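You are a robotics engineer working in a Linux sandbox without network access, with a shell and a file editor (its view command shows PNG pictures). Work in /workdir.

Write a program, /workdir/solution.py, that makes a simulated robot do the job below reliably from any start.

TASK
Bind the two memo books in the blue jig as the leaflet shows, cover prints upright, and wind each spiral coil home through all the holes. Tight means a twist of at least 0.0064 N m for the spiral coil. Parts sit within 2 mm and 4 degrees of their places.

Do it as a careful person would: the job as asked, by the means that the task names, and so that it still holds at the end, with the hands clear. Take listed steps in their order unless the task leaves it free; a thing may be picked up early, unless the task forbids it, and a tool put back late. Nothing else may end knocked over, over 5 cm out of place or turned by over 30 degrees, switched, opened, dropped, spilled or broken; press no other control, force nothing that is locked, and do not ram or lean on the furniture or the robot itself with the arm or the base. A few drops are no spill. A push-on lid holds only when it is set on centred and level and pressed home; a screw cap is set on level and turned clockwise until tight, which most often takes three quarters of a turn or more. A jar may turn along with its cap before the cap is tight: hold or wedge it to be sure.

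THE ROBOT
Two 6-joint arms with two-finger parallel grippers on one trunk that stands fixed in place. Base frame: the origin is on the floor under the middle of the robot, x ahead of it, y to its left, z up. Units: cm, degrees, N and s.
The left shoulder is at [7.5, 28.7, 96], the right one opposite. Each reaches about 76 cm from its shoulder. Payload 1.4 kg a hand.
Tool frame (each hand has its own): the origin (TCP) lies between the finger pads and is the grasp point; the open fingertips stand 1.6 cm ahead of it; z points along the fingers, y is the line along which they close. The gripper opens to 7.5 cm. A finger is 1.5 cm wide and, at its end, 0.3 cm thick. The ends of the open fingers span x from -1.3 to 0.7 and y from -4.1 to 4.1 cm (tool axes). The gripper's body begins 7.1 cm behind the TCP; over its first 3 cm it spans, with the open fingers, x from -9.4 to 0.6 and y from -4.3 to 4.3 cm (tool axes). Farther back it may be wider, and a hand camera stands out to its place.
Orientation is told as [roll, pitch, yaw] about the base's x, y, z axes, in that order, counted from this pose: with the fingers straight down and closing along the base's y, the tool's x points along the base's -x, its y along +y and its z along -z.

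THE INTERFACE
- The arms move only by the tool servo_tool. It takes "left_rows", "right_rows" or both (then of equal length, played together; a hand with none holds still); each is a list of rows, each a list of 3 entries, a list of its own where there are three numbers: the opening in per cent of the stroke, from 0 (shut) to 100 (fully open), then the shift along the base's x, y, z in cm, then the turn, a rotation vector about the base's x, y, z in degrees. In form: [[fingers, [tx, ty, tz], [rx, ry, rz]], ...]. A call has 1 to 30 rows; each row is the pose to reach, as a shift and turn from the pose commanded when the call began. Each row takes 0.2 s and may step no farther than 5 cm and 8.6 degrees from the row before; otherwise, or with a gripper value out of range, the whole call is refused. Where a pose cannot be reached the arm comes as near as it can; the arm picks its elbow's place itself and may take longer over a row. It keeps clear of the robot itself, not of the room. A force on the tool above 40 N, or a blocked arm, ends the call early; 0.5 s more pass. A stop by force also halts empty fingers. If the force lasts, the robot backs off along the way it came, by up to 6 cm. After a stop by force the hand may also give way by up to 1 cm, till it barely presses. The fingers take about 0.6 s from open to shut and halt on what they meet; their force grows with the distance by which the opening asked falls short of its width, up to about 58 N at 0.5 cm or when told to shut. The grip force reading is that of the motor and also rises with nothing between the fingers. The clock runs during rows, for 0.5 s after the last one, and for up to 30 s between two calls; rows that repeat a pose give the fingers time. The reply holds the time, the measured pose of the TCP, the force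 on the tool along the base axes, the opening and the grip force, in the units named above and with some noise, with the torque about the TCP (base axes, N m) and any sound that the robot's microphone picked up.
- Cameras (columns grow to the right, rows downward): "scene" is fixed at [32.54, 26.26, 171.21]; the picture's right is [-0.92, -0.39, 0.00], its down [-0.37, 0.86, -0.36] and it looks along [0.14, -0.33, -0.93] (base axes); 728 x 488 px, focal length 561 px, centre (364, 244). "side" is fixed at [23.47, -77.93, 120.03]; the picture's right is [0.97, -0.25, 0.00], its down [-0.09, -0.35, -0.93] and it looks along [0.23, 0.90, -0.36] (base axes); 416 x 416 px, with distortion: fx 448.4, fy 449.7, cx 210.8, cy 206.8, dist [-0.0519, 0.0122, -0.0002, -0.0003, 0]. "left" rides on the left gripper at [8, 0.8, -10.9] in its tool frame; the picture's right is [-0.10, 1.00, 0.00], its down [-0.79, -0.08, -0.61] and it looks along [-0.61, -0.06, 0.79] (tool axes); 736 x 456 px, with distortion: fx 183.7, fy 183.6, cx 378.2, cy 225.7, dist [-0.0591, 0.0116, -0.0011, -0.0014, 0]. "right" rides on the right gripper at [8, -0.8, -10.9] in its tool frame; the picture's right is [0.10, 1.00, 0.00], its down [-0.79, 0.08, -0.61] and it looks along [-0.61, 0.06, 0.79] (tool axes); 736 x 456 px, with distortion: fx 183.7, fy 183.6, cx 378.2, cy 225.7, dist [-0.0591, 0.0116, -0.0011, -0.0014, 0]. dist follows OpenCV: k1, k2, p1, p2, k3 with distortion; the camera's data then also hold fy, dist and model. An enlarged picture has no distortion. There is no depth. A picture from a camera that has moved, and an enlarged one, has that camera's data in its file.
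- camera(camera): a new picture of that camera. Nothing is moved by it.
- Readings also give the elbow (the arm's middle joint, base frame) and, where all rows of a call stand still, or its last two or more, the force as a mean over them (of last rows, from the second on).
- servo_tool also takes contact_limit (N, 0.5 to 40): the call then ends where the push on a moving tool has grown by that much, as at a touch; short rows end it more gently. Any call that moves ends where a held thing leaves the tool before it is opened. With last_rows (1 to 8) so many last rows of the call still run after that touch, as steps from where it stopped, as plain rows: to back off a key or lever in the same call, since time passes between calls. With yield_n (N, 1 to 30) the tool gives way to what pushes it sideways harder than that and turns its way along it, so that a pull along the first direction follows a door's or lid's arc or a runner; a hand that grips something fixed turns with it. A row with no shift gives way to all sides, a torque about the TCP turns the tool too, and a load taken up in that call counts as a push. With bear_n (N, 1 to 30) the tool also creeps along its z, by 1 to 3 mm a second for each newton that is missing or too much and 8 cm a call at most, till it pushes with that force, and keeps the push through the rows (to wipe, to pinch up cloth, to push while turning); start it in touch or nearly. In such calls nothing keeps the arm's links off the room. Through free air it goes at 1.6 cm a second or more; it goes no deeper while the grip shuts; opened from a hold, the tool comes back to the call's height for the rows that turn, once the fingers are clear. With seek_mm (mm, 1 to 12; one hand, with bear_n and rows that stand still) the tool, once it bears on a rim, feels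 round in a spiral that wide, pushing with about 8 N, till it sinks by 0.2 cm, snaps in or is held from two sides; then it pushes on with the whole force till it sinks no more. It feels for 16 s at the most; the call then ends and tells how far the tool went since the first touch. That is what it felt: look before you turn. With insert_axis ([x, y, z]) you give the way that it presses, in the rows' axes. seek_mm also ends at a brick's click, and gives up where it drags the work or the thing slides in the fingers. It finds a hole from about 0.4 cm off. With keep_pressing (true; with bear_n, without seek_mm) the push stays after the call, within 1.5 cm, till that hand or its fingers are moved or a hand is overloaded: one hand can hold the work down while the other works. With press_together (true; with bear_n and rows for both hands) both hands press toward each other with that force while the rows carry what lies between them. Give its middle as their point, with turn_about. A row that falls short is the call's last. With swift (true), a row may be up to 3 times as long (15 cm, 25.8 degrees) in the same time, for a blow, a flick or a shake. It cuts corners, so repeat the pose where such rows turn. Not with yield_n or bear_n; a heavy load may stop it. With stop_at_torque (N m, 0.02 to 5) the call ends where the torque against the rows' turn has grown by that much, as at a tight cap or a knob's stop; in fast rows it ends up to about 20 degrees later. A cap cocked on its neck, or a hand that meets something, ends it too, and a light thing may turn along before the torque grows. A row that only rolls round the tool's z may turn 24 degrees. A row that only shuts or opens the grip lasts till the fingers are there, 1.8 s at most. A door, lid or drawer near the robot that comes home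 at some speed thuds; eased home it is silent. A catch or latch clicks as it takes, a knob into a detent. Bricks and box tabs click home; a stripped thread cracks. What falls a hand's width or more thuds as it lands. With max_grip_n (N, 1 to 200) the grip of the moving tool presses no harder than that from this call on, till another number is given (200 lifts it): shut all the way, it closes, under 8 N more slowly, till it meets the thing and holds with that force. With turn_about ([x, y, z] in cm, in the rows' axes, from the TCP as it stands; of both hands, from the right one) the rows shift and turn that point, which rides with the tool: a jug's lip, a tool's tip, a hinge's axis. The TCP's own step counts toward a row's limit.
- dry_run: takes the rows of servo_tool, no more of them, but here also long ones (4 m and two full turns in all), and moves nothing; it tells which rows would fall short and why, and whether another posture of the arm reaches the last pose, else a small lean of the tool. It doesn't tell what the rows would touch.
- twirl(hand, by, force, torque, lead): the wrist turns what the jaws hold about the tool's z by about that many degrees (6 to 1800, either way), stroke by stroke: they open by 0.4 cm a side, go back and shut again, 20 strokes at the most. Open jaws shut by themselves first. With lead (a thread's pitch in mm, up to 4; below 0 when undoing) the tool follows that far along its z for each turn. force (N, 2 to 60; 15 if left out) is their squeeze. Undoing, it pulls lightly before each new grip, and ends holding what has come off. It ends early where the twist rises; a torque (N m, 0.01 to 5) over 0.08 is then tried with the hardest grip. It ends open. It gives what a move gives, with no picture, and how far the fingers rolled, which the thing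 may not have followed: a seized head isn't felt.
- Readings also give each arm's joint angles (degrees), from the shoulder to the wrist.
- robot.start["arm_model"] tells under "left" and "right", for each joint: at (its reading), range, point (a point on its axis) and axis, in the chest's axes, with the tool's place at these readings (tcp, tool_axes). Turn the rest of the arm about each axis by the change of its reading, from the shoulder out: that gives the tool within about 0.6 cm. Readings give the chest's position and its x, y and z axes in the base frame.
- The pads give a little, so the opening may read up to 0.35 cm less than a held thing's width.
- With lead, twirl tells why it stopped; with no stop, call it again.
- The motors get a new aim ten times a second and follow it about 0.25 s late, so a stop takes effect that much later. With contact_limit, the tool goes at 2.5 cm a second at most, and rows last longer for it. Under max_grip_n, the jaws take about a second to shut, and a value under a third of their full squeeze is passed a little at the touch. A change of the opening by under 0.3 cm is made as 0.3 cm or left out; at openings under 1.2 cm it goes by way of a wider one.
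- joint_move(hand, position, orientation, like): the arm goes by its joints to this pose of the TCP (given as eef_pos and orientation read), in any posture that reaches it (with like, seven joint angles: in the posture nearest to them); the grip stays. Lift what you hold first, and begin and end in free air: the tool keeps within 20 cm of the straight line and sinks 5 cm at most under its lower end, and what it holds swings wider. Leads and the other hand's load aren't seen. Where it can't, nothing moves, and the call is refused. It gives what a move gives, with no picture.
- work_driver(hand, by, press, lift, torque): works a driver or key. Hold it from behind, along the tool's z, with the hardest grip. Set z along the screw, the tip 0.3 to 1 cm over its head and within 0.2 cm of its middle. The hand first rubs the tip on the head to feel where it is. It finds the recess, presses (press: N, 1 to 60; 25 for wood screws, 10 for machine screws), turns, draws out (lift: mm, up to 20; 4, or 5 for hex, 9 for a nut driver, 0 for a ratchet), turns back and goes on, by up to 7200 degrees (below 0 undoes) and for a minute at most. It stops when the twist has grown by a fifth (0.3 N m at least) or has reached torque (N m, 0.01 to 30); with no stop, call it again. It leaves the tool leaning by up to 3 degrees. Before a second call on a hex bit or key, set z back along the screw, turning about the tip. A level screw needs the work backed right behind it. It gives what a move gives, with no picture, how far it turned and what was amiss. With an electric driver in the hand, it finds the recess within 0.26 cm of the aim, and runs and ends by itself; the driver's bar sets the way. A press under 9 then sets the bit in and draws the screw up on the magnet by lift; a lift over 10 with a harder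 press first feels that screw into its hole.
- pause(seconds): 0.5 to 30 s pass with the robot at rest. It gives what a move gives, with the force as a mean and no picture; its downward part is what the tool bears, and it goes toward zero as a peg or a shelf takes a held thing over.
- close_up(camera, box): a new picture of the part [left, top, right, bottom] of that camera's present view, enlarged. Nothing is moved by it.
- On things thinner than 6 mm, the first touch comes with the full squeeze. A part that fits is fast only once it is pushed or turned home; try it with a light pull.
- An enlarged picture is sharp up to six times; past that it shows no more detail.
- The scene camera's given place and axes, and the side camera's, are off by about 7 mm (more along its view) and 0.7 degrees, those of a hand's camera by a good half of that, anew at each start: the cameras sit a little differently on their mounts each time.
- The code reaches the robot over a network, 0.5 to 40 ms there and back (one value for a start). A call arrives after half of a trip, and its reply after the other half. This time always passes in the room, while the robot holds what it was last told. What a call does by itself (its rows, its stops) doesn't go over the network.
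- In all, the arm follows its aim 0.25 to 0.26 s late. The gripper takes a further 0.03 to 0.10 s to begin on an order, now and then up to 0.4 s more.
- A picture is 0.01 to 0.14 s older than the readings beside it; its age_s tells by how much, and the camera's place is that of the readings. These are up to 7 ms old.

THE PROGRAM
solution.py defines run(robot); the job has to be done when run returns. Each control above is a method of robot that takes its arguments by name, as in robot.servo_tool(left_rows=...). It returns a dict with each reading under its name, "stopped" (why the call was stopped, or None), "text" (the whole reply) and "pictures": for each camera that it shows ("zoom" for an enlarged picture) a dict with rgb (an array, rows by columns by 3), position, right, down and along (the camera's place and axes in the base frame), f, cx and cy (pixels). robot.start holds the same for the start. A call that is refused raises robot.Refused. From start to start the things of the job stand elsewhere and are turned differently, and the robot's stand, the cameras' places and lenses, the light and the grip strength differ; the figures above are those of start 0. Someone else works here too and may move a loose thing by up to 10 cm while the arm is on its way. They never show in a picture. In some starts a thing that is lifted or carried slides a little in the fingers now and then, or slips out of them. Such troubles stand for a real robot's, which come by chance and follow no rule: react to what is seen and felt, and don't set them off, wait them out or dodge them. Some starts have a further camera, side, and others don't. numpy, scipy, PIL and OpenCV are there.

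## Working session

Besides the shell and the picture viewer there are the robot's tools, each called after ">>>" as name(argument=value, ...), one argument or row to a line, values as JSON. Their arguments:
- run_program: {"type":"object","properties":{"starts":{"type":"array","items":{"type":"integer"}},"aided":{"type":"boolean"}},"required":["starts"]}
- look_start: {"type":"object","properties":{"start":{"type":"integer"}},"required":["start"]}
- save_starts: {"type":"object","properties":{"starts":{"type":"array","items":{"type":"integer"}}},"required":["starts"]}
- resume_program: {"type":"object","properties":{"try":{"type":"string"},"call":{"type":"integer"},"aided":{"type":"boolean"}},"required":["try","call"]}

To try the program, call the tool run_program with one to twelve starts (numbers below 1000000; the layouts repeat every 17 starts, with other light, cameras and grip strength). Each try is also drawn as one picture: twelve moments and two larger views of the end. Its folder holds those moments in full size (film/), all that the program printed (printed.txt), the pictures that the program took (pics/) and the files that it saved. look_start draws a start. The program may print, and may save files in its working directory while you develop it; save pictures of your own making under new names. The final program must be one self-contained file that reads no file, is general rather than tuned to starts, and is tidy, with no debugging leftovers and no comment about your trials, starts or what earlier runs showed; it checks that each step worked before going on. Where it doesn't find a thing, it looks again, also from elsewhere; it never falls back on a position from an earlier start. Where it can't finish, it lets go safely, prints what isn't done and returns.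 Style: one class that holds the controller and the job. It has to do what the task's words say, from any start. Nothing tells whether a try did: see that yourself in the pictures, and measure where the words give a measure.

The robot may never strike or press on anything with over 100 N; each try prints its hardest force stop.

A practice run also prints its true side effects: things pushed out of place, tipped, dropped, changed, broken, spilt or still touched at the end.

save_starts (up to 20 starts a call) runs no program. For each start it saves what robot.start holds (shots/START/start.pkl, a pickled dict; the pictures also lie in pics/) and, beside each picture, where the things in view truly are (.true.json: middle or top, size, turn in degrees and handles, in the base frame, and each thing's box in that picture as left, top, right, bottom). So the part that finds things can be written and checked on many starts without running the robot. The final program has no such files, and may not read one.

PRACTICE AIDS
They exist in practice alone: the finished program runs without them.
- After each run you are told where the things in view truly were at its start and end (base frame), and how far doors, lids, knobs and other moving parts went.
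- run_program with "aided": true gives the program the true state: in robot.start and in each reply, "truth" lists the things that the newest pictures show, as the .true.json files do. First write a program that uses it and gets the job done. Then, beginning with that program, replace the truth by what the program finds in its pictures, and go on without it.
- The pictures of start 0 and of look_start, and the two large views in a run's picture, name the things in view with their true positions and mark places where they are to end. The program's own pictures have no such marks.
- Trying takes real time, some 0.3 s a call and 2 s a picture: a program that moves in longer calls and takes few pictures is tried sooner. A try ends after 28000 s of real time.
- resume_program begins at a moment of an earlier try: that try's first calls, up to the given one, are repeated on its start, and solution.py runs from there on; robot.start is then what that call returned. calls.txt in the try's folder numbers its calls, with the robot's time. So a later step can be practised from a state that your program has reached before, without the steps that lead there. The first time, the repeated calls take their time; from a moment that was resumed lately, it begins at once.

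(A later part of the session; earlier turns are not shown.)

```bash
cd /workdir/tools; sed -n 420,780p bind.py
```

```text
    def stand_by(self, side):
        """Wait out of the other hand's way, with a view of the jig."""
        point = self.waiting_place(side)
        target = carry(self.where("jig"), (0, -2 * OUTWARD[side], 4)) if "jig" in self.things else point + (20, 0, -28)
        self.travel(side, viewpoint(point, target))

    def make_way(self, side):
        """Wait well aside, so that the other hand can reach across."""
        x, y, z = self.waiting_place(side)
        self.travel(side, pose((min(x, 34), OUTWARD[side] * max(22, OUTWARD[side] * y), z), leaning(-10 * OUTWARD[side], 25)))

    # ------------------------------------------------------------ finding things

    def find(self, name, sides, body, xs, ys, yaws):
        """Search a part of the table for a thing, from one place after another."""
        middle = np.array([np.mean(xs), np.mean(ys), TABLE_TOP])
        for forth, aside, up in ((-2, 0, 0), (3, -5, -4), (-2, 6, 4), (6, 3, 0)):
            for side in sides:
                point = self.waiting_place(side) + (forth, aside * OUTWARD[side], up)
                hardship = self.hardship(side, None)
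                options = [(inward / 50, viewpoint(point, middle, heading=-inward * OUTWARD[side])) for inward in (0, 20, 40, 60)]
                place = cheapest(options, lambda T: hardship([T]))[1]
                if self.angles(side, place, self.arms[side].chain.at)[1] > 1:
                    continue
                self.travel(side, place)
                view = self.picture(side)
                if "jig" in self.things:
                    self.spot(view, "jig")
                found = self.discover(view, name, body, xs, ys, yaws)
                self.stand_by(side)
                if found:
                    return self.doubted.discard(name)
        raise RuntimeError("the %s isn't to be found" % name)

    def find_rack(self, side):
        x, y, _ = self.where("jig")[:3, 3]
        ys = y + np.sort(np.array([4, 40]) * OUTWARD[side])
        self.find(side + " rack", [side], rack(side, self.laid[side]), (x - 31, x + 6), ys, np.arange(-63, 64, 9))

    def find_board(self):
        x, y, _ = self.where("jig")[:3, 3]
        self.find("peg board", SIDES, peg_board(), (x - 31, x - 3), (y - 22, y + 22), np.arange(-63, 64, 9))

    def survey(self):
        """Find the jig, and learn from it and from the fingers how the arms and cameras truly stand."""
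        for side in sorted(SIDES, key=lambda side: OUTWARD[side] * self.tool(side)[1, 3]):
            self.stand_by(side)
            self.picture(side)
            self.look_at_fingers(side)
        self.find("jig", SIDES, jig(), (35, 75), (-20, 30), (-6, 0, 6))
        for side in SIDES:
            out = OUTWARD[side]
            self.spot(self.picture(side), "jig")
            self.travel(side, pose(self.where("jig")[:3, 3] + (-9, 9 * out, 20), turn(-Y * 20) @ leaning(-90 * out, 30)))
            self.look(side, "jig", border=5)
            self.grip(side, 2.4)
            self.look_at_fingers(side)
            self.find_rack(side)
        self.find_board()

    def confirm(self, side, name, *more, **options):
        """Measure a loose thing that a hand has come to; it has to be where it was."""
        if not self.look(side, name, *more, least=0.45, **options):
            self.doubted.add(name)
            raise RuntimeError("the %s isn't as it was" % name)

    def check_load(self, side):
        """Make sure that a hand still holds its load, and measure how that now lies in the fingers."""
        load = side + " load"
        for eye in (OTHER[side], OTHER[side], OTHER[side], side):
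            if self.now[side + "_opening"] < self.things[load].width:
                break
            self.loosen(load, self.things[load].slides)
            view = self.picture(eye, carry(self.where(load), self.things[load].body.corners), 4)
            self.spot(view, "jig")
            if self.spot(view, load, least=0.5):
                return
        raise RuntimeError("the %s hand's load isn't to be seen" % side)

    # ------------------------------------------------------------ the sheets

    def plan_sheet(self, side, layer):
        """The grasp (in the sheet's axes) and the tilt over the jig that suit both the rack and the jig."""
        out, sheet = OUTWARD[side], self.where(side + " rack") @ slot(layer)
        near_rack = self.hardship(side, 2.4, [side + " rack", OTHER[side] + " hand"])
        near_jig = self.hardship(side, 2.4, ["jig", side + " sheet", OTHER[side] + " hand"])

        def grasp(lean, along, height, slant=0):
            return pose((0, along * out, height), turn(-Y * slant) @ leaning(-90 * out, lean))

        def at_rack(lean, along, height, slant):
            return near_rack([sheet @ grasp(lean, along, up, slant) for up in (height, 9, 12)])

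        def at_jig(lean, along, height, tilt):
            T = self.seat(side, layer) @ pose(axes=turn(Y * (tilt - LEAN))) @ grasp(lean, along, height)
            return near_jig([T, shifted(T, (1.5, 0, 4)), shifted(T, (3.5, 0, 1.5))])

        def both_places(*hold):
            found[hold] = (cheapest([(slant ** 2 / 15, *hold, slant) for slant in (0, 3, 5, 7)], at_rack),
                           cheapest([(abs(tilt + 14) / 8, *hold, tilt) for tilt in (-14, -10, -18, -22, -26)], at_jig))
            return found[hold][0][0] + found[hold][1][0]

        found = {}
        cost, *hold = cheapest([(abs(lean - 28) / 25 + abs(along - 1) / 5 + (height - 5) / 1.5, lean, along, height)
                                for lean in (45, 36, 28, 20, 10, 0, -12) for along in (-3, -1, 1, 3) for height in (5, 6.5)], both_places)
        slant, tilt = (option[-1] for option in found[tuple(hold)])
        self.note("plan", side, layer, cost, hold, slant, tilt)
        return grasp(*hold, slant), tilt

    def fetch_sheet(self, side, layer):
        name = side + " rack"
        if name in self.doubted:
            self.find_rack(side)
        grasp, tilt = self.plan_sheet(side, layer)
        self.grip(side, 2.4)

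        def goal(height=grasp[2, 3]):
            return shifted(self.where(name) @ slot(layer) @ grasp, (height - grasp[2, 3]) * Z)

        self.travel(side, goal(12))
        self.loosen(name, [0.2, 0.2, 0, 0, 0, 1])
        self.confirm(side, name)
        self.line(side, goal(10.2), step=0.5)
        self.confirm(side, name)
        self.home_in(side, goal(9.9), within=0.4, tries=3)
        self.line(side, goal(8.6), step=0.4)
        self.note("astride", gap(goal(8.6), self.tool(side)))
        if abs(gap(goal(8.6), self.tool(side))[1]) > 0.9:
            raise RuntimeError("the %s hand isn't astride its sheet" % side)
        self.line(side, goal(), step=0.5)
        self.home_in(side, goal(), within=0.2, tries=3)
        held = inverse(self.tool(side)) @ self.where(name) @ slot(layer)
        self.mark("closing", side)
        width = self.grip(side, 0, 25)
        self.note("width", width, "held", gap(inverse(grasp), held))
        least = THICK[layer] - 0.175
        if not least < width < THICK[layer] + 0.15:
            self.doubted.add(name)
            raise RuntimeError("the %s hand has missed its sheet" % side)
        normal, along = Y * np.sign(held[1, 0]), unit(held[:3, 1] * (1, 0, 1))
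        held = pose(held[:3, 3] * (1, 0, 1), np.c_[normal, along, np.cross(normal, along)])
        self.expect(side + " load", solid([sheet_part(side, layer)], 0.09), held, [0.05, 0.15, 0.15, 1, 0.7, 0.7], side,
                    width=least, slides=[0.02, 0.6, 0.6, 5, 0.2, 0.2], source=(name, slot(layer)), tilt=tilt, touching=False)
        self.things[name].body = rack(side, layer + 1)
        self.line(side, shifted(self.tool(side), 5.5 * Z), step=0.6)
        self.mark("lifted", side)

    def mark(self, *a):
        pass

    def fingertip(self, side, layer, axes, offset, front, along, up):
        """The tool's pose with the fingers' ends, offset toward the jig's back, at a point before a sheet's seat."""
        point = carry(self.seat(side, layer), (-front, along, up))
        return pose(point - axes @ (Y * OUTWARD[side] * offset + 1.6 * Z), axes)

    def set_sheet(self, side, layer):
        """Lower the held sheet into the trough, leaning forward, and tip it back against the others."""
        load, thick = side + " load", THICK[layer]
        tilt = self.things[load].tilt

        def goal(front, up, along=0.0):
            """The tool's pose with the sheet's rear lower edge so far from its seat."""
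            edge = self.seat(side, layer) @ pose((thick / 2 - front, along, up), turn(Y * (tilt - LEAN))) @ pose(-X * thick / 2)
            return edge @ inverse(self.where(load)) @ self.tool(side)

        def along_when_down():
            """How far the sheet is along from its seat, and whether it has come down."""
            self.look(side, "jig", load)
            self.check_load(side)
            miss = gap(self.seat(side, layer), self.where(load))
            self.note("down", miss, "floor", floor, "along", along)
            self.mark("try", side)
            return miss[1], miss[2] < floor + 0.6 and abs(miss[3]) < 3.5

        slant = np.radians(LEAN - tilt)
        free = 1.24 - sum(THICK[:layer]) - thick / np.cos(slant)
        floor = max(thick * np.sin(slant), 0.64 - free / np.tan(slant))
        self.travel(side, goal(2.5, 6.3))
        self.look(side, "jig")
        self.loosen(load, [0, 0.5, 1, 0, 0, 0])
        self.check_load(side)
        along = 0.05
        for left in (3, 2, 1, 0):
            self.line(side, goal(0.7, 3.6, along))
            self.check_load(side)
            self.look(side, "jig", load)
            self.mark("over", side)
            self.home_in(side, goal(0.35, 3.3, along), point=(inverse(self.tool(side)) @ self.where(load))[:3, 3])
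            self.line(side, goal(0, 2.8, along), goal(-0.15, 1.6, along), goal(-0.15, floor + 0.1, along), step=0.3)
            off, down = along_when_down()
            along = np.clip(along - 0.7 * (off - 0.05), -0.4, 0.45)
            if down and 0.13 < off < 0.45:
                self.line(side, goal(-0.1, floor + 0.1, -0.5), step=0.2)
                off, down = along_when_down()
            if down and -0.25 < off < 0.12 + 0.06 * (4 - left):
                break
            self.line(side, shifted(self.tool(side), 3.5 * Z))
            if not left:
                raise RuntimeError("a sheet doesn't go down between the stops of the %s trough" % side)
        self.line(side, goal(-0.15, floor - 0.15, off - 0.1 * (off > 0)), step=0.3)
        self.mark("down", side)
        axes = self.tool(side)[:3, :3]
        along = (inverse(self.seat(side, layer)) @ self.tool(side) @ pose(1.6 * Z))[1, 3]
        self.grip(side, 1.25)
        del self.things[load]
        self.laid[side] = layer + 1
        arc = [(thick / 2 + r * np.sin(a), r * np.cos(a))
               for a, r in zip(np.linspace(slant, np.arcsin((1.4 - thick) / 6.7), 4)[1:], (6.2, 6.5, 6.7))]
        self.line(side, *[self.fingertip(side, layer, axes, -0.62, front, along, up)
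                          for front, up in arc + [(0.9 - thick / 2, 7.8), (1.5, 9.3)]], step=0.5)
        self.mark("laid", side)

    def press_sheet(self, side, layer):
        """Press a sheet flat against the back wall with the shut fingers."""
        hardship, face = self.hardship(side, 0, ["jig", side + " sheet", OTHER[side] + " hand"]), THICK[layer] / 2 - 0.3

        def at(front, up, tilt, lean, along):
            axes = turn(-Y * tilt) @ leaning(-90 * OUTWARD[side], lean)
            return self.fingertip(side, layer, axes, 0.3, front, along * OUTWARD[side], up)

        cost, *slant = cheapest([(abs(tilt - 14) / 12 + abs(lean - 28) / 25 + abs(along) / 3, tilt, lean, along)
                                 for tilt in (8, 14, 22, 30, 38) for lean in (5, 16, 28, 38) for along in (-1.5, 0, 1.5)],
                                lambda *slant: hardship([at(2.2, 9, *slant), at(1.1, 3.4, *slant), at(face, 2.9, *slant)]))
        self.note("plan press", cost, slant)
        self.grip(side, 0, 25)
        self.travel(side, at(2.2, 9, *slant))
        self.look(side, "jig")
        self.line(side, at(1.1, 3.4, *slant), step=1)
        self.line(side, at(face, 3.2, *slant), at(face, 2.9, *slant), step=0.3)
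        self.line(side, at(1.3, 3.4, *slant), at(2.2, 9.5, *slant), step=1)
        self.mark("pressed", side)

    def touch_up(self, book, spot, options, moves):
        """Lead a spot of the shut fingers through points (along, up) of a book's upper front edge.

        The options are (cost, hand, tool axes)."""
        layer = self.laid[book] - 1
        moves = [np.add(moves[0], (0, 2.3)), *moves, np.add(moves[-1], (0, 2.3))]

        def path(axes):
            points = carry(self.seat(book, layer), [(-THICK[layer] / 2, along, 7.6 + up) for along, up in moves])
            return [pose(point - axes @ spot, axes) for point in points]

        hardship = {side: self.hardship(side, 0, ["jig", "left sheet", "right sheet", OTHER[side] + " hand"]) for side in SIDES}
        cost, side, axes = cheapest(options, lambda side, axes: hardship[side](path(axes), 1.2))
        self.note("touch", cost, side, np.array(moves).ravel())
        self.make_way(OTHER[side])
        self.grip(side, 0, 25)
        self.travel(side, path(axes)[0])
        self.look(side, "jig")
        self.home_in(side, shifted(path(axes)[0], -0.5 * Z), spot)
        self.line(side, *path(axes)[1:], step=0.3)
        self.stand_by(side)
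        self.stand_by(OTHER[side])

    def shove_sheets(self, book, way, start, end, up=0):
        """Push a book's sheets along the trough, by their upper corner."""
        options = [(lean / 20 + abs(heading) / 20, side, leaning(heading, lean))
                   for side in SIDES for lean in (15, 25, 35, 45) for heading in (0, -20 * OUTWARD[side])]
        self.touch_up(book, (-0.3, 0.4 * way, 0.7), options, [(start, up), (end, up), (end - 0.7 * way, up)])

    def tap_sheet(self, book, along, up):
        """Push a book's front sheet down, with the flank of the fingers across its upper edge."""
        options = [((56 - lean) / 10 + abs(heading) / 40, side, leaning(heading, lean))
                   for side in SIDES for lean in (44, 50, 56) for heading in (-30, -15, 0, 15, 30)]
        self.touch_up(book, (-1.15, 0, 1.05), options, [(along, up + 0.3), (along, -0.5), (along, 0.5)])

    def sheet_error(self, side, book):
        """How far the front sheet of a book is from its seat: along the trough, and upward at its two ends."""
        name, layer = book + " sheet", self.laid[book] - 1
        seat = inverse(self.where("jig")) @ self.seat(book, layer) @ pose((-0.04, -0.03, 0.04), turn(Y * 0.6))
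        view = self.picture(side, carry(self.trough(book), box((-2, 1), (-2, 15), (-2, 10))), 1)
        self.spot(view, "jig")
        self.expect(name, solid([sheet_part(book, layer)], 0.06), seat, [0.06, 0.5, 0.4, 3, 0.7, 0.3], "jig")
        if not self.spot(view, name, least=0.5):
            return None
        ends = carry(inverse(self.where("jig") @ seat) @ self.where(name), [(0, -6.35, 0), (0, 6.35, 0)])
        return ends[:, 1].mean(), *ends[:, 2]

    def lay(self, side, layer):
        """Bring a sheet from its rack to its seat."""
        def seated(error, limit):
            return error and -0.22 < error[0] < limit + 0.04 and -0.3 < min(error[1:]) and max(error[1:]) < limit

        if self.laid[side] == layer:
            if side + " load" not in self.things:
                self.fetch_sheet(side, layer)
            self.set_sheet(side, layer)
        self.press_sheet(side, layer)
        for limit in (0.2, 0.22, 0.24, 0.26):
            self.stand_by(side)
            error = self.sheet_error(side, side)
            self.note("error", side, layer, np.array(error or 9.))
            if not seated(error, limit):
                self.watch(side, carry(self.seat(side, layer), 4 * Z), 36)
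                error = self.sheet_error(side, side) or error or self.sheet_error(OTHER[side], side)
                self.note("error", side, layer, np.array(error or 9.))
            if seated(error, limit):
                return
            if error is None:
                break
            along, low, high = error
            if low > 1.2 or along < -0.15:
                corner = along - 6.35 + 0.6 * (low - high)
                self.shove_sheets(side, 1, corner - 0.55, corner + 1.3, max(0, low))
            elif along > 0.15:
                corner = along + 6.35 + 0.6 * (low - high)
                self.shove_sheets(side, -1, corner + 0.55, min(5.9, corner - 0.8), max(0, high))
            if limit < max(low, high) < 1.2:
                self.tap_sheet(side, 3 * np.clip((high - low) / max(low, high), -1, 1), max(low, high))
            self.press_sheet(side, layer)
        raise RuntimeError("a sheet of the %s book isn't in its seat" % side)

    # ------------------------------------------------------------ the coils

    def plan_coil(self, book, peg):
        """The hand, its grasp on the coil and its heading over the book that suit both the peg and the book."""
        foot, mouth = self.where("peg board") @ pose((0, peg, 1.2)), self.where(book + " sheet") @ pose(MOUTH)
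        others = [y for y in self.pegged if y != peg]
        self.pegged, both = others, self.pegged
        hardship = {side: self.hardship(side, 3.6, [OTHER[side] + " hand"]) for side in SIDES}
        self.pegged = both

        def grasp(lean, height, heading):
            return pose(height * Z, leaning(heading, lean)) @ pose(-0.3 * Z)

        def at_peg(side, lean, height, heading):
            T = pose(foot[:3, 3]) @ grasp(lean, height, heading)
            return hardship[side]([T, T @ pose(-4 * Z), shifted(T, 5 * Z)], 1.3)

        def at_book(side, lean, height, heading):
            return hardship[side]([mouth @ pose(up * Z) @ grasp(lean, height, heading) for up in (-0.3, 3)], 1.2)

        def both_places(*hold):
            headings = [(abs(heading) / 90, *hold, heading) for heading in range(-90, 91, 15)]
            found[hold] = cheapest(headings, at_peg), cheapest([(2 * c, *rest) for c, *rest in headings], at_book)
            return found[hold][0][0] + found[hold][1][0]

        found = {}
        cost, *hold = cheapest([((side != book) / 2 + (lean - 40) / 25 + (height - 3.2) / 2, side, lean, height)
                                for side in SIDES for lean in (40, 50, 60, 68) for height in (3.2, 4.4, 6)], both_places)
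        pick, enter = (option[-1] for option in found[tuple(hold)])
        self.note("plan coil", cost, hold, pick, enter)
        return hold[0], inverse(foot) @ pose(foot[:3, 3]) @ grasp(*hold[1:], pick), enter

    def find_ends(self, view, name, low, high):
        """Find where a coil begins on its screw line, between two heights."""
        heights, count = np.arange(low, high + WIRE_LENGTH, PITCH / 40), round(WIRE_LENGTH / PITCH * 40)
        C = inverse(self.camera(view.side))
        others = [(body, C @ at, 0.08) for body, at in self.scenery([name])]
        evidence = wire_evidence(view, C @ self.where(name), heights, others)
        score = np.convolve(evidence, np.ones(count), "valid")
        best = np.flatnonzero(score > score.max() - 1)
        self.note_ends(view, C @ self.where(name), heights, others, evidence, heights[best], score.max())
        self.things[name].body = coil(np.clip(self.things[name].body.foot, *heights[best[[0, -1]]] - 0.08))
        return self.things[name].body.foot

    def sight_coil(self, side, watcher):
        """Measure the coil in a hand, which may have slid down in the fingers; gives where it begins."""
        load = side + " load"
```

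```bash
cd /workdir/tools; sed -n 780,1080p bind.py
```

```text
        load = side + " load"
        view = self.picture(watcher, carry(self.foot(load), box((-1, 1), (-1, 1), (-4, 10))), 1)
        self.spot(view, load)
        return self.find_ends(view, load, self.things[load].body.foot - 4, self.things[load].body.foot + 0.5)

    def foot(self, name):
        return self.where(name) @ pose(self.things[name].body.foot * Z)

    def fetch_coil(self, book):
        if "peg board" in self.doubted:
            self.find_board()
        peg = max(self.pegged, key=lambda y: OUTWARD[book] * self.where("peg board")[1, 1] * y)
        side, grasp, heading = self.plan_coil(book, peg)
        foot = pose((0, peg, 1.2))

        def goal():
            return pose(self.foot("coil")[:3, 3], self.where("peg board")[:3, :3]) @ grasp

        self.make_way(OTHER[side])
        self.grip(side, 3.6)
        self.travel(side, shifted(self.where("peg board") @ foot @ grasp @ pose(-4.5 * Z), 3 * Z))
        self.loosen("peg board", [0.5, 0.5, 0, 0, 0, 2])
        self.confirm(side, "peg board")
        self.expect("coil", coil(), foot, [0.12, 0.12, 0.3, 1, 1, 0.01], "peg board")
        self.confirm(side, "peg board", "coil", border=1.5)
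        self.things["coil"].body = body = coil(0.2 - self.x[self.slots["coil"]][2])
        self.line(side, goal() @ pose(-3 * Z))
        self.confirm(side, "peg board", "coil", border=1.5)
        self.line(side, goal(), step=0.5)
        self.look(side, "coil", border=1.5)
        self.home_in(side, goal())
        held = inverse(self.tool(side)) @ self.where("coil")
        del self.things["coil"]
        width = self.grip(side, 0, 20)
        self.note("width", width, "foot", body.foot)
        if abs(width - 1.72) > 0.25:
            self.doubted.add("peg board")
            raise RuntimeError("the %s hand has missed its coil" % side)
        self.pegged.remove(peg)
        self.expect(side + " load", body, held, [0.15, 0.15, 0.1, 1.5, 1.5, 0.01], side,
                    width=1.3, slides=[0.1, 0.1, 0.1, 1, 1, 0], source=("peg board", foot), heading=heading, touching=False)
        self.line(side, shifted(self.tool(side), 5 * Z), step=0.5)
        slid = body.foot - self.sight_coil(side, side)
        self.note("slid", slid)
        if slid > 0.7:
            self.line(side, shifted(self.tool(side), slid * Z), step=0.5)
        self.mark("picked", side)

    def watch(self, side, target, aside=72):
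        """Put a hand where its camera sees a point of the jig from the hand's own side."""
        hardship = self.hardship(side, None)

        def place(angle, away, up):
            return viewpoint(target + turn(Z * OUTWARD[side] * -angle) @ (-away * X) + up * Z, target, 22)

        cost, *best = cheapest([(abs(angle - aside) / 30 + (away - 12) / 8 + (up - 8) / 8, angle, away, up) for angle in (72, 60, 48, 36)
                                for away in (12, 16, 21) for up in (8, 12, 17)], lambda *a: hardship([place(*a)], 4))
        self.note("watch", cost, best)
        self.travel(side, place(*best))

    def mouth(self, book):
        return self.where(book + " sheet") @ pose(MOUTH)

    def enter_coil(self, book, side):
        """Rake the held coil over the book's edge until it has caught in the top hole."""
        load, cover = side + " load", book + " sheet"

        def held():
            return inverse(self.tool(side)) @ self.foot(load)

        def tip():
            return (inverse(self.mouth(book)) @ self.foot(load))[:3, 3]

        def over(*point):
            spin = self.things[load].heading - np.degrees(np.arctan2(held()[2, 1], held()[2, 0]))
            return self.mouth(book) @ pose(point, turn(Z * spin)) @ inverse(held())

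        def rake(depth):
            """Draw the tip to and fro along the edge, a little farther back each time, until it sinks."""
            self.line(side, over(-0.35, -0.3, 0.5), step=0.3)
            self.home_in(side, over(-0.35, -0.3, 0.4), point=held()[:3, 3], tries=2)
            self.line(side, over(-0.35, -0.3, depth), step=0.15)
            ends, highest = {-1: -0.55, 1: 0.55}, -np.inf
            self.probe(side, book, depth, tip())
            for k, x in enumerate(np.arange(-0.35, 0.45, 0.06)):
                way = (-1) ** k
                self.drive(side, self.trace(side, [over(x, y, depth) for y in np.linspace(ends[-way], ends[way], 11)[1:]])[0])
                self.probe(side, book, ends[way], tip())
                ends[way] = way * np.clip(way * ends[way] + 0.7 * (0.28 - way * tip()[1]), 0.3, 1.1)
                if way < 0:
                    if tip()[2] < max(depth + 0.1, highest - 0.13):
                        break
                    highest = max(highest, tip()[2])

        def lift():
            x, y, up = tip()
            for _ in range(3):
                if tip()[2] < max(up + 0.75, 0.4):
                    self.line(side, over(x, y, max(up + 0.9, 0.55, tip()[2] + 0.3)), step=0.2)

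        def cover_lifted(slid=0.6):
            near = self.picture(side, carry(self.mouth(book), box((-1, 1), (-4, 1), (-3, 3 + tip()[2]))), 0.3)
            starts = np.linspace((-0.1, 2.5, 6), (-0.1, 5, 6), 15)
            edge = 6 + reach_of_colour(near, inverse(self.camera(side)) @ self.where(cover), starts, Z)
            self.note("edge", edge, tip())
            if edge - 7.6 > max(0.3, tip()[2] - 0.2) and self.things[load].touching:
                return True
            self.spot(near, cover), self.spot(near, load)
            self.find_ends(near, load, self.things[load].body.foot - slid, self.things[load].body.foot + slid)
            far = self.picture(OTHER[side], carry(self.mouth(book), box((-1, 1), (-5, 1), (-3, 3))), 0.5)
            self.spot(far, cover), self.spot(far, load)
            return False

        if not self.things[load].touching:
            self.make_way(OTHER[side])
            self.travel(side, over(0, 0, 3.8))
            self.watch(OTHER[side], self.mouth(book)[:3, 3])
            self.look(OTHER[side], "jig", cover)
            self.check_load(side)
            for each in SIDES:
                self.look(each, cover, load)
            self.sight_coil(side, side)
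            self.line(side, over(0, 0, 1.8), step=0.5)
            cover_lifted(1.6)
            self.line(side, over(-0.2, -0.25, 0.8), step=0.5)
            cover_lifted()
            self.mark("hover", side)
        depth = -0.3
        for _ in range(4):
            if not self.things[load].touching:
                self.things[load].touching = True
                rake(depth)
                depth = max(-0.6, depth - (0.2 if tip()[2] < depth + 0.1 else 0.04))
            sunk = tip()
            lift()
            self.loosen(load, [0.05, 0.05, 0.05, 0.5, 0.5, 0])
            if cover_lifted():
                self.line(side, over(*sunk), over(*sunk - 0.25 * Z), step=0.2)
                body = self.things[load].body
                place = pose(MOUTH) @ pose((-0.33 - body.foot) * Z, (inverse(self.mouth(book)) @ self.where(load))[:3, :3])
                self.things.pop(load)
                self.expect(book + " coil", body, place, [0.1, 0.1, 0.3, 1, 1, 0.01], cover)
                self.grip(side, 4)
                self.line(side, self.tool(side) @ pose(-3.5 * Z))
                self.mark("caught", side)
                return
            self.things[load].touching = False
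        raise RuntimeError("the coil doesn't catch in the %s book" % book)

    def wind_coil(self, book):
        """Roll the coil down with one finger, then twist it tight."""
        name, cover = book + " coil", book + " sheet"

        def finger(lean, heading, along, off, up):
            """The tool's pose by the lowest corner of its left finger, which is so far off the coil's left side."""
            corner = pose(axes=turn(Z * heading)) @ pose((along, 0.88 + off, up), leaning(0, lean))
            return self.mouth(book) @ corner @ pose((-0.49, -2, -1.6))

        def penalty(side, *slant):
            return hardship[side]([finger(*slant, *at) for at in ((-3, 0.6, 3), (0, 0, 1.4), (3, 0, 0.8))]
                                  + [finger(slant[0], slant[1] + swing, 1.5, 1.1, 0.9) for swing in (-15, 15)], 1.2)

        def depth():
            """How far the coil's tip is down from the top of the book."""
            view = self.picture(side, carry(self.mouth(book), box((-1, 1), (-5, 1), (-8, 10))), 0.5)
            self.loosen(cover, [0.03, 0.05, 0.03, 0.1, 0.3, 0.1])
            self.spot(view, "jig"), self.spot(view, cover), self.spot(view, name)
            top = (inverse(self.where(name)) @ self.mouth(book))[2, 3]
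            return top - self.find_ends(view, name, top - 8, top + 1)

        def twist():
            """Turn the coil in a grip so light that the fingers slide once it is tight."""
            astride = finger(slant[0], slant[1] + 15, 1.5, 1.12, 0.9)
            self.line(side, astride)
            self.look(side, cover, name, border=0.5)
            self.home_in(side, finger(slant[0], slant[1] + 15, 1.5, 1.12, 0.9), tries=3)
            if abs(self.grip(side, 0, 3) - 1.72) > 0.25:
                raise RuntimeError("the %s hand has missed the coil in the book" % side)
            hold = inverse(self.mouth(book)) @ self.tool(side)
            self.line(side, *[self.mouth(book) @ pose(-Z * swing / 200, turn(-Z * swing)) @ hold for swing in (10, 20, 30)], step=0.5)
            self.probe2(side, book, 0)
            self.grip(side, 4)

        def stroke(count, press):
            rub = [(0, 0.5, 1.45), (0, -press, 1.4), (2.9, -press, 0.7), (2.9, 0.6, 0.8), (-0.3, 0.6, 1.55)]
            self.line(side, *[finger(*slant, *at) for at in rub * count], step=0.4)

        hardship = {side: self.hardship(side, 4, [cover, name, OTHER[side] + " hand"]) for side in SIDES}
        cost, side, *slant = cheapest([((side != book) / 2 + (lean - 60) / 10 + abs(heading - 34) / 30, side, lean, heading)
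                                       for side in SIDES for lean in (60, 66, 72) for heading in range(2, 43, 8)], penalty)
        self.note("plan wind", cost, side, slant)
        self.make_way(OTHER[side])
        self.grip(side, 4)
        self.travel(side, finger(*slant, -3, 0.6, 3))
        self.look(side, "jig", cover)
        self.line(side, finger(*slant, -0.3, 0.6, 1.55))
        down, press = depth(), 0.55
        while down < HOME - 0.25:
            self.probe2(side, book, down)
            if press > 1.35:
                raise RuntimeError("the coil of the %s book doesn't turn" % book)
            count, before = int(np.clip((HOME + 0.4 - down) / 0.35, 1, 4)), down
            stroke(count, press)
            down = depth()
            press += 0.15 * (down < before + 0.2 * count)
        stroke(2, press)
        self.mark("wound", side)
        twist()
        twist()
        self.line(side, finger(*slant, -0.3, 0.6, 1.55))
        down = depth()
        self.probe2(side, book, down)
        self.line(side, finger(*slant, -3, 0.6, 3))
        self.mark("tight", side)
        if down < HOME - 0.25:
            raise RuntimeError("the coil of the %s book isn't home" % book)

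    def bind(self, book):
        """Bring a coil from its peg into a book, and wind it home."""
        if book + " coil" not in self.things:
            if not self.loaded():
                self.fetch_coil(book)
            self.enter_coil(book, self.loaded()[0])
        self.wind_coil(book)
        for side in SIDES:
            self.stand_by(side)

    # ------------------------------------------------------------ the job

    def loaded(self):
        return [side for side in SIDES if side + " load" in self.things]

    def withdraw(self):
        """After a setback, take the hands away from the work and see what they still hold."""
        self.things.pop("coil", None)
        for side in SIDES:
            load = self.things.get(side + " load")
            if load and self.grip(side, 0, 25) < load.width:
                self.doubted.add(load.source[0])
                self.pegged += [load.source[1][1, 3]] if load.body.wire else []
                del self.things[side + " load"]
            elif load and load.touching:
                return
            if side not in self.loaded():
                self.grip(side, max(2.4, self.now[side + "_opening"]))
            if self.tool(side)[2, 3] < TABLE_TOP + 20:
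                self.line(side, shifted(self.tool(side), 5 * Z) @ pose(-2 * Z * (side not in self.loaded())))
            self.stand_by(side)

    def let_go(self, side):
        """Set a load back where it came from, unless it rests on its book, and open the hand."""
        load = self.things[side + " load"]
        name, place = load.source

        def goal(up):
            T = self.where(name) @ place @ pose((up - getattr(load.body, "foot", 0)) * Z)
            return T @ inverse(self.where(side + " load")) @ self.tool(side)

        if not load.touching:
            self.travel(side, goal(4.5))
            self.loosen(name, [0.5, 0.5, 0, 0, 0, 2])
            self.look(side, name, side + " load")
            self.home_in(side, goal(4 if load.body.wire else 2.5), within=0.1)
            self.line(side, goal(0), step=0.4)
        self.grip(side, 3.6 if load.body.wire else 2.4)
        del self.things[side + " load"]

    def persist(self, step, *arguments):
        for left in (3, 2, 1, 0):
            try:
                return step(*arguments)
            except (RuntimeError, self.robot.Refused) as trouble:
                self.note("TROUBLE", trouble)
                if not left:
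                    raise
                print("Setback: %s." % trouble)
                self.withdraw()

    def work(self):
        steps = [("finding the jig and the parts", self.survey)]
        steps += [("laying the %s of the %s book" % (name, side), self.lay, side, layer)
                  for layer, name in enumerate(SHEET_NAMES) for side in SIDES]
        steps += [("binding the %s book" % book, self.bind, book) for book in SIDES]
        try:
            while steps:
                self.mark("step", steps[0][0])
                self.persist(*steps[0][1:])
                steps.pop(0)
            print("Both books are bound.")
        except (RuntimeError, self.robot.Refused) as trouble:
            print("Stopped: %s. Not done: %s." % (trouble, "; ".join(step[0] for step in steps)))
            for step, *arguments in [(self.withdraw,), *[(self.let_go, side) for side in self.loaded()], (self.withdraw,)]:
                try:
                    step(*arguments)
                except (RuntimeError, KeyError, self.robot.Refused) as trouble:
                    print("Clearing the hands was cut short: %s." % trouble)
```

```bash
cd /workdir/tools; cat base.py
```

```text
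from types import SimpleNamespace as Record

import cv2
import numpy as np
from scipy.spatial import ConvexHull
from scipy.spatial.transform import Rotation

X, Y, Z = np.eye(3)


# ---------------------------------------------------------------- poses

def turn(vector):
    """Rotation matrix of a rotation vector in degrees."""
    return cv2.Rodrigues(np.radians(np.asarray(vector, float)))[0]


def turn_vector(matrix):
    return Rotation.from_matrix(matrix[:3, :3]).as_rotvec(degrees=True)


def pose(point=(0, 0, 0), axes=np.eye(3)):
    T = np.eye(4)
    T[:3, :3], T[:3, 3] = axes, point
    return T


def nudge(x):
    """Pose of a shift x[:3] and a turn x[3:6]."""
    return pose(x[:3], turn(x[3:6]))


def gap(A, B):
    """The nudge that takes pose A to pose B, in A's axes."""
    D = inverse(A) @ B
    return np.r_[D[:3, 3], turn_vector(D)]


def inverse(T):
    return pose(-T[:3, 3] @ T[:3, :3], T[:3, :3].T)


def carry(T, points):
    return np.asarray(points, float) @ T[:3, :3].T + T[:3, 3]


def unit(v):
    return v / np.maximum(np.linalg.norm(v, axis=-1, keepdims=True), 1e-9)


def cheapest(options, penalty):
    """Of options (cost, *details), the one whose cost and penalty add up to the least."""
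    best = (np.inf,)
    for cost, *details in sorted(options, key=lambda option: option[0]):
        if cost < best[0]:
            best = min(best, (cost + penalty(*details), *details), key=lambda option: option[0])
    return best


def slopes(function, x, step=0.01):
    """Value and Jacobian of a function."""
    value = function(x)
    return value, np.stack([(function(x + step * e) - value) / step for e in np.eye(len(x))], -1)


# ---------------------------------------------------------------- solids

def box(xs, ys, zs):
    return np.array([(x, y, z) for x in xs for y in ys for z in zs], float)


def within(planes, points, margin=0.0):
    return np.any([(points @ p[:, :3].T + p[:, 3] < margin).all(1) for p in planes], 0)


def solid(parts, spacing=0.13):
    """A union of convex parts [(corners, tint)], with points along its sharp edges, sparser along the long ones."""
    planes, rows = [], []
    for corners, tint in parts:
        corners = np.asarray(corners, float)
        faces = np.unique(ConvexHull(corners).equations.round(6), axis=0)
        planes.append(faces)
        on = np.abs(corners @ faces[:, :3].T + faces[:, 3]) < 1e-3
        for i, j in zip(*np.triu_indices(len(corners), 1)):
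            both = faces[on[i] & on[j], :3]
            if len(both) == 2:
                run = corners[j] - corners[i]
                count = max(1, round(np.linalg.norm(run) ** 0.5 / spacing))
                rows += [(corners[i] + run * (k + 0.5) / count, unit(run), both[0], both[1], tint)
                         for k in range(count)]
    point, along, one, other, tint = map(np.array, zip(*rows))
    keep = np.ones(len(point), bool)
    for a, b in ((one, other), (other, one)):
        beyond = point + 0.03 * unit(b - a * (a * b).sum(1, keepdims=True))
        keep &= ~within(planes, beyond - 0.005 * a) | within(planes, beyond + 0.01 * a)
    return Record(planes=planes, tints=[t for _, t in parts], corners=np.vstack([c for c, _ in parts]), wire=0,
                  point=point[keep], along=along[keep], one=one[keep], other=other[keep], tint=tint[keep])


def thinned(body, keep):
    """A body with only some of its edge points."""
    return Record(**{**vars(body), **{name: getattr(body, name)[keep] for name in ("point", "along", "one", "other", "tint")}})


def first_hit(body, eye, points, margin=0.0):
    """For rays from eye through points: how far (1 is at the point) the body is met, and in which tint."""
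    rays = points - eye
    best, tint = np.full(len(points), np.inf), np.full(len(points), -1)
    for faces, own in zip(body.planes, body.tints):
        rate = rays @ faces[:, :3].T
        at = (margin - faces[:, :3] @ eye - faces[:, 3]) / np.where(rate == 0, 1e-9, rate)
        enter = np.where(rate < 0, at, 0).max(1).clip(0)
        hit = (enter < np.where(rate >= 0, at, np.inf).min(1)) & (enter < best)
        best[hit], tint[hit] = enter[hit], own
    return best, tint


# ---------------------------------------------------------------- pictures

ANY, TABLE, BLUE, WOOD, YELLOW, RED, NEUTRAL, DARK, PALE = range(-1, 8)


def view_of(picture):
    u, _, v = np.linalg.svd(np.array([picture["right"], picture["down"], picture["along"]]).T)
    soft = cv2.GaussianBlur(picture["rgb"].astype(np.float32) + 6, (0, 0), 0.8)
    return Record(rgb=picture["rgb"], place=pose(picture["position"], u @ v), dist=picture.get("dist"),
                  f=np.array([picture["f"], picture.get("fy", picture["f"])]),
                  centre=np.array([picture["cx"], picture["cy"]]) - 0.5,
                  size=np.array(picture["rgb"].shape[1::-1]), soft=soft, log=np.log(soft), level=np.median(soft[::4, ::4]),
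                  grain=np.median(np.linalg.norm(soft[::4, 2:] - soft[::4, :-2], axis=2)))


def project(view, points):
    """Pixels of points given in the camera's axes."""
    x = points[..., :2] / np.maximum(points[..., 2:], 0.3)
    if view.dist is not None:
        k1, k2, p1, p2, _ = view.dist
        a, b = x[..., 0], x[..., 1]
        r = a * a + b * b
        g = 1 + k1 * r + k2 * r * r
        x = np.stack([a * g + 2 * p1 * a * b + p2 * (r + 2 * a * a),
                      b * g + p1 * (r + 2 * b * b) + 2 * p2 * a * b], -1)
    return x * view.f + view.centre


def read(image, pixels):
    pixels = pixels.astype(np.float32)
    return cv2.remap(image, pixels[..., 0], pixels[..., 1], cv2.INTER_LINEAR, borderMode=cv2.BORDER_REPLICATE)


def chroma(log):
    return log[..., [0, 2]] - log[..., [1]]


def table_chroma(view, points):
    """The table's colour in a picture, from points (in the camera's axes) that mostly lie on it."""
    pixel = project(view, points)
    pixel = pixel[(points[:, 2] > 2) & (pixel > 0).all(1) & (pixel < view.size).all(1)]
    c = chroma(read(view.log, pixel[None])[0])
    c = c[c.sum(1) < np.median(c.sum(1))]
    return np.median(c, 0)


def likeness(c, tint):
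    """How well colours c (red and blue against the table's) suit a tint, 0 to 1."""
    a, b = c[..., 0], c[..., 1]
    x = {TABLE: 0.17 - np.hypot(a, b), BLUE: np.minimum(b - a - 0.33, -a - 0.08),
         WOOD: np.minimum(np.minimum(a - 0.15, a - b - 0.22), 0.1 - b), YELLOW: np.minimum(-0.2 - b, 0.34 - a),
         RED: np.minimum(a - 0.5, b - 0.1), NEUTRAL: np.minimum(0.3 - np.abs(a - b), a + b - 0.12)}[min(tint, NEUTRAL)]
    return 1 / (1 + np.exp(np.clip(-x / 0.04, -30, 30)))


def edge_points(view, body, place, others, limit):
    """The edge points of a body (place: its pose in the camera) that show, with the tints beside them."""
    eye = inverse(place)[:3, 3]
    ray = eye - body.point
    faces = 1 if body.wire else sum((normal * ray).sum(1) > 0 for normal in (body.one, body.other))
    facing = faces > 0 if len(body.planes) > 1 else faces == 1
    seen = carry(place, body.point)
    pixel = project(view, seen)
    pick = np.flatnonzero(facing & (seen[:, 2] > 2) & (pixel > 3).all(1) & (pixel < view.size - 4).all(1))
    pick = pick[first_hit(body, eye, body.point[pick], -0.01)[0] > 1]
    for other, at, margin in others:
        pick = pick[first_hit(other, inverse(at)[:3, 3], carry(inverse(at), seen[pick]), margin)[0] > 1]
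    if len(pick) > limit:
        pick = pick[np.linspace(0, len(pick) - 1, limit).astype(int)]
    point = body.point[pick]
    out = unit(np.cross(body.along[pick], ray[pick]))
    run = unit(project(view, carry(place, point + 0.01 * body.along[pick])) - pixel[pick])
    normal = run[:, ::-1] * [-1, 1]
    out *= np.sign(((project(view, carry(place, point + 0.01 * out)) - pixel[pick]) * normal).sum(1))[:, None]
    if body.wire:
        flank = np.arange(len(pick)) % 2 * 2 - 1
        point = point + body.wire * out * flank[:, None]
        return point, project(view, carry(place, point)), normal * flank[:, None], [0 * flank + DARK, 0 * flank + ANY]
    sides = []
    for sign in (-1, 1):
        beside = point + sign * out * 3 * seen[pick, 2:] / view.f[0]
        depth, tint = first_hit(body, eye, beside)
        for other, at, _ in others:
            d, t = first_hit(other, inverse(at)[:3, 3], carry(inverse(at) @ place, beside))
            depth, tint = np.minimum(d, depth), np.where(d < depth, t, tint)
        sides.append(tint)
    return point, pixel[pick], normal, sides


def edge_peaks(view, pixel, normal, sides, reach, count=6):
    """The likeliest edges across each point: their offsets in pixels and their weights."""
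    steps = np.arange(-reach - 4, reach + 5.0)
    line = pixel[:, None] + steps[:, None] * normal[:, None]
    run = (normal[:, ::-1] * [-1, 1])[:, None]
    shade = sum(read(view.soft, line + k * run) for k in (-3, -1.5, 0, 1.5, 3)) / 5
    filled = np.minimum(cv2.morphologyEx(shade, cv2.MORPH_CLOSE, np.ones((1, 7), np.uint8)), 1.25 * shade)
    rows = (np.maximum(*sides) == PALE) & (np.minimum(*sides) == ANY)
    shade[rows] = filled[rows]                                                       # printed lines are no edges
    change, hue, colour = shade[:, 2:] - shade[:, :-2], unit(shade[:, 1:-1]), np.log(shade)
    rise = np.linalg.norm(2 * change - hue * (change * hue).sum(2, keepdims=True), axis=2)      # hue counts twice
    before, here, after = rise[:, 2:-4], rise[:, 3:-3], rise[:, 4:-2]
    strength = (here - 2 * view.grain) / (here + 0.08 * shade[:, 4:-4].mean(2))
    weight = ((here >= after) & (here > before)) * strength.clip(0)
    c, brighter = chroma(colour) - view.table, (colour[:, 7:-1] - colour[:, 1:-7]).mean(2)
    shadow = 0.7 * np.clip((0.5 - shade.mean(2) / view.level) / 0.12, 0, 1)         # too dark to show a colour
    for side, sign, near, far in ((sides[0], 1, np.s_[1:-7], np.s_[7:-1]), (sides[1], -1, np.s_[7:-1], np.s_[1:-7])):
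        weight[side == DARK] *= sign * brighter[side == DARK] > 0
        rows = (side == PALE) & (np.minimum(*sides) == BLUE)
        weight[rows] *= sign * brighter[rows] < 0.3
        for tint in set(side) - {ANY, DARK}:
            rows = side == tint
            behind = (tint == BLUE) | (tint == YELLOW) & (np.maximum(*sides)[rows, None] == PALE)
            weight[rows] *= 0.1 + 0.9 * np.maximum(likeness(c[rows, near], tint), shadow[rows, near] * behind)
            rows &= sides[0] != sides[1]
            if tint < NEUTRAL:
                weight[rows] *= 1 - 0.8 * likeness(c[rows, far], tint)
    offset = steps[4:-4] + np.clip(0.5 * (before - after) / np.minimum(before - 2 * here + after, -1e-6), -0.5, 0.5)
    best = np.argsort(-weight, 1)[:, :count]
    return np.take_along_axis(offset, best, 1), np.take_along_axis(weight, best, 1)


def reach_of_colour(view, place, starts, way):
    """How far the colour of a flat face goes on from these points of it."""
    steps = np.arange(0, 3, 0.02)
    colour = read(view.log, project(view, carry(place, starts[:, None] + steps[:, None] * way)))
    change = np.median(np.linalg.norm(colour - np.median(colour[:, :10], (0, 1)), axis=2), 0)
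    return steps[np.argmax(change > 0.45 * change.max())]


def settle(sights, x0, cov, tries=60, limit=450):
    """Find the unknowns x (prior x0, cov) with which the bodies' edges lie on those in the pictures.

    A sight is (view, body, function from x to the body's pose in the camera, other bodies that may hide it).
    Gives x, the information gained on it, and the share of the edges that were found."""
    random = np.random.default_rng(0)
    prior, x, spread = np.linalg.inv(cov), np.array(x0, float), cov
    gained, share = 0 * prior, 0.0
    for stage in range(4):
        found = []
        for view, body, place, others in sights:
            point, pixel, normal, sides = edge_points(view, body, place(x), others(x), limit)
            if len(point) >= 5:
                J = slopes(lambda v: (project(view, carry(place(v), point)) * normal).sum(1), x)[1]
                reach = int(np.clip(2.5 * np.percentile(np.sqrt(((J @ spread) * J).sum(1)), 80), 5, 110))
                found.append((J, *edge_peaks(view, pixel, normal, sides, reach), np.full(len(J), reach)))
        if not found:
            return np.array(x0, float), 0 * prior, 0.0
        J, offset, weight, reach = (np.concatenate(part).astype(np.float32) for part in zip(*found))
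        step = random.multivariate_normal(0 * x, spread, tries if reach.max() > 6 else 1)
        step[0] = 0
        for width in np.geomspace(max(reach.mean() / 4, 1.5), 0.9, 12):
            miss = offset - (step @ J.T).astype(np.float32)[..., None]
            pull = weight * np.exp(-0.5 * (miss / width) ** 2)
            total = pull.sum(2)
            trust = 0.3 / width ** 2 / (total + 0.15)
            gained = np.einsum("kn,ni,nj->kij", total * trust, J, J, optimize=True)
            away = x + step - x0
            score = 0.3 * np.log(total + 0.15).sum(1) - 0.5 * ((away @ prior) * away).sum(1)
            step += np.linalg.solve(gained + prior, (((pull * miss).sum(2) * trust) @ J - away @ prior)[..., None])[..., 0]
            best = np.argsort(-score)[:max(1, int(len(step) * 0.8))]
            step, gained, total = step[best], gained[best], total[best]
        x, gained, share = x + step[0], gained[0], float((total[0] > 0.15).mean())
        spread = np.linalg.inv(prior + gained / (300, 30, 3, 1)[stage])
    return x, gained, share


# ---------------------------------------------------------------- the things of the job

LEAN = 15.0
SHEET = (12.7, 7.6)


def station(k):
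    """A trough of the jig: x into its back wall, y from its end stop to the holes, z up the wall."""
    return pose((-0.43, -14.35 + 15.5 * k, 1.55), turn(Y * LEAN))


def jig():
    """The jig, with few points on the edges of its plate, which are bevelled."""
    parts = [(box((-3.95, 3.95), (-15.85, 15.85), (0.02, 0.75)), NEUTRAL)]
    for k in (0, 1):
        low = lambda x: (x * np.sin(np.radians(LEAN)) - 0.8) / np.cos(np.radians(LEAN))
        local = [box((0, 0.82), (-0.82, 11.24), (0, 4.97)),
                 [(x, y, z) for x in (-1.87, 0.82) for y in (-0.82, 13.97) for z in (0, low(x))],
                 [(x, y, z) for y in (-0.82, 11.24)
                  for x, z in ((-1.24, 0), (-1.87, 0), (-1.87, 1.28), (-1.64, 1.28), (-1.24, 0.64))],
                 [(x, y, z) for x in (0, -1.24)
                  for y, z in ((-0.82, 0), (0, 0), (0, 2.27), (-0.41, 2.97), (-0.82, 2.97))],
                 [(x, y, z) for y in (1.77, 8.8) for x, z in ((0.82, low(0.82)), (0.82, 4.12), (3.14, low(3.14)))]]
        parts += [(carry(station(k), corners), BLUE) for corners in local]
    body = solid(parts)
    return thinned(body, (body.tint == BLUE) | (np.arange(len(body.tint)) % 3 == 0))


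THICK = (0.2, 0.4, 0.4, 0.2)          # back board, squared block, ruled block, cover


def sheet_tint(side, layer):
    return (PALE, YELLOW, PALE, RED if side == "left" else DARK)[layer]


def sheet_part(side, layer, T=np.eye(4)):
    """A sheet: x toward its back, y toward its holes, z up from the middle of its lower edge."""
    t = THICK[layer] / 2
    return carry(T, box((-t, t), (-6.35, 6.35), (0, 7.6))), sheet_tint(side, layer)


def slot(layer):
    return pose((5.4 - 3.6 * layer, 0, 0.6))


def rack(side, taken):
    """A rack with the sheets that are still in it; the cover's back is plain."""
    lining = [(carry(slot(3), box((0.1, 0.11), (-6.35, 6.35), (0, 7.6))), PALE)] * (taken < 4)
    return solid([(box((-6.9, 6.9), (-5, 5), (0.02, 2.6)), WOOD)] + [sheet_part(side, k, slot(k)) for k in range(taken, 4)] + lining)


def post(radius, low, high):
    angles = np.arange(8) * np.pi / 4
    return np.array([(radius * np.cos(a), radius * np.sin(a), z) for a in angles for z in (low, high)])


def peg_board():
    return solid([(box((-2.5, 2.5), (-7, 7), (0.02, 1.2)), WOOD)])


PITCH, COIL_RADIUS, WIRE_LENGTH = 0.847, 0.8, 9.64
MOUTH = (0.44, 6.36, 7.6)             # where a coil's axis meets the top of a book, in the cover's axes


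def helix(heights):
    angle = 2 * np.pi * np.asarray(heights) / PITCH
    return np.stack([COIL_RADIUS * np.cos(angle), COIL_RADIUS * np.sin(angle), heights], -1)


def coil(foot=0.0):
    """A spiral coil that begins at some height of a fixed screw line."""
    heights = foot + np.arange(0.4, WIRE_LENGTH - 0.4, PITCH / 40)
    return Record(planes=[], tints=[], corners=post(0.9, foot, foot + 9.8), wire=0.08, foot=foot, point=helix(heights),
                  along=unit(helix(heights + 0.001) - helix(heights)))


def wire_evidence(view, place, heights, others):
    """For heights along a coil's screw line: 1 where the picture shows wire, -1 where it shows none."""
    core = carry(place, helix(heights))
    pixel = project(view, core)
    across = unit(project(view, carry(place, helix(heights + 0.001))) - pixel)[:, ::-1] * [-1, 1]
    light = view.log.mean(2)
    shade = [read(light, (pixel + k * across * view.f[0] / core[:, 2:])[None])[0] for k in (-0.17, -0.04, 0, 0.04, 0.17)]
    middle = np.min(shade[1:4], 0)
    ridge = np.minimum(shade[0], shade[4]) - middle
    shown = (core[:, 2] > 2) & (pixel > 3).all(1) & (pixel < view.size - 4).all(1)
    for other, at, margin in others:
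        shown &= first_hit(other, inverse(at)[:3, 3], carry(inverse(at), core), margin)[0] > 1
    wire = shown & (ridge > 0.25)
    if wire.sum() < 20:
        return 0 * heights
    bright = np.clip((middle - np.percentile(middle[wire], 80) - 0.3) / 0.25, 0, 1)
    return shown * (np.clip((ridge - 0.1) / 0.2, 0, 1) * (1 - bright) - bright * (ridge < 0.25))


def finger_parts(opening, rows=3):
    cuts = [(1.6, (-0.78, 0.49), 0.3), (-1.42, (-2.83, 0.73), 0.63), (-3.5, (-4.24, 0.86), 1.42), (-7.1, (-6.7, 1), 3.0)]
    return [([(x, s * (opening / 2 + y), z) for z, xs, w in cuts[k:k + 2] for x in xs for y in (0, w)], NEUTRAL)
            for s in (-1, 1) for k in range(rows)]


def hand_parts(opening):
    return finger_parts(opening) + [(box((-9.4, 0.8), (-4.5, 4.5), (-10, -6.9)), NEUTRAL),
                                    (box((-8.5, -0.5), (-4, 4), (-26, -10)), NEUTRAL)]


def seek(view, camera, body, level, xs, ys, yaws, covers=(), count=3):
    """The places on the table (x, y, yaw) where a picture's colours suit a body best, with their scores."""
    colour = chroma(cv2.GaussianBlur(view.log, (0, 0), 1)) - view.table
    tints = sorted({TABLE, *body.tints})
    maps = np.dstack([likeness(colour, tint) for tint in tints]).astype(np.float32)
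    hidden = np.zeros(maps.shape[:2], np.uint8)
    for corners in covers:
        cv2.fillConvexPoly(hidden, cv2.convexHull(project(view, corners).clip(-3000, 3000).astype(np.int32)), 1)
    maps[hidden > 0] = 0.3
    random = np.random.default_rng(0)
    low, high = body.corners.min(0), body.corners.max(0)
    probes = random.uniform(low - [1.5, 1.5, 0], high + [1.5, 1.5, 0], (260, 3))
    grid = np.stack(np.meshgrid(np.arange(*xs, 0.8), np.arange(*ys, 0.8), level), -1).reshape(-1, 3)
    cells = np.unique(grid // 12, axis=0, return_inverse=True)[1].ravel()
    C, found = inverse(camera), []
    for yaw in yaws:
        R = turn(Z * yaw)
        for cell in range(cells.max() + 1):
            spots = grid[cells == cell]
            tint = first_hit(body, (camera[:3, 3] - spots.mean(0)) @ R, probes)[1].clip(TABLE)
            weight = np.array([0.3 if t >= NEUTRAL else 1 for t in tint]) / np.sqrt(np.bincount(tint)[tint] + 10)
            pixels = project(view, carry(C, spots)[:, None] + probes @ R.T @ C[:3, :3].T).astype(np.float32)
            seen = cv2.remap(maps, pixels[..., 0], pixels[..., 1], cv2.INTER_NEAREST, borderValue=[0.25] * 4)
            score = seen[:, np.arange(len(tint)), np.searchsorted(tints, tint)] @ weight / weight.sum()
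            found.append((score.max(), *spots[score.argmax(), :2], yaw))
    best = []
    for row in sorted(found, reverse=True):
        if len(best) < count and all(np.hypot(row[1] - b[1], row[2] - b[2]) > 2.5 or abs(row[3] - b[3]) > 15 for b in best):
            best.append(row)
    return best


# ---------------------------------------------------------------- arms

STRETCH = np.array([1, 1, 9, 1, 1, 1])          # the elbow keeps well clear of its stretched pose


def chain_of(start, side):
    model, used = start["arm_model"][side], [0, 1, 3, 4, 5, 6]
    chest = pose(start["chest position"], np.array(start["chest axes"]).T)
    u, _, v = np.linalg.svd(chest[:3, :3] @ np.array(model["tool_axes"]).T)
    return Record(used=used, at=np.array(model["at"])[used], limits=np.array(model["range"])[used].T,
                  points=carry(chest, model["point"])[used], tool=pose(carry(chest, model["tcp"]), u @ v),
                  axes=unit(np.array(model["axis"])[used] @ chest[:3, :3].T))


def forward(chain, q):
    """The tool's pose, and each joint's point and axis."""
    T, points, axes = np.eye(4), [], []
    for point, axis, angle in zip(chain.points, chain.axes, q - chain.at):
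        points.append(T[:3, :3] @ point + T[:3, 3])
        axes.append(T[:3, :3] @ axis)
        R = turn(axis * angle)
        T = T @ pose(point - R @ point, R)
    return T @ chain.tool, np.array(points), np.array(axes)


def solve(chain, goal, q, margin=0.0, rounds=40):
    """The joint angles near q that bring the tool to a pose, and by how much they miss it."""
    low, high = chain.limits[0] + margin * STRETCH, chain.limits[1] - margin
    for _ in range(rounds):
        T, points, axes = forward(chain, q)
        miss = np.r_[goal[:3, 3] - T[:3, 3], 7 * np.radians(turn_vector(goal[:3, :3] @ T[:3, :3].T))]
        J = np.c_[np.cross(axes, T[:3, 3] - points), 7 * axes].T
        damping = (0.2 + 4 * min(np.linalg.norm(miss), 3)) * np.eye(6)
        step = np.linalg.solve(J.T @ J + damping, J.T @ miss)
        J[:, (q <= low) & (step < 0) | (q >= high) & (step > 0)] = 0
        step = np.degrees(np.linalg.solve(J.T @ J + damping, J.T @ miss))
        q, before = np.clip(q + step * 17 / max(17, np.abs(step).max()), low, high), q
        if np.abs(q - before).max() < 0.02:
            break
    return q, np.linalg.norm(miss * (1, 1, 1, 2, 2, 2))
```

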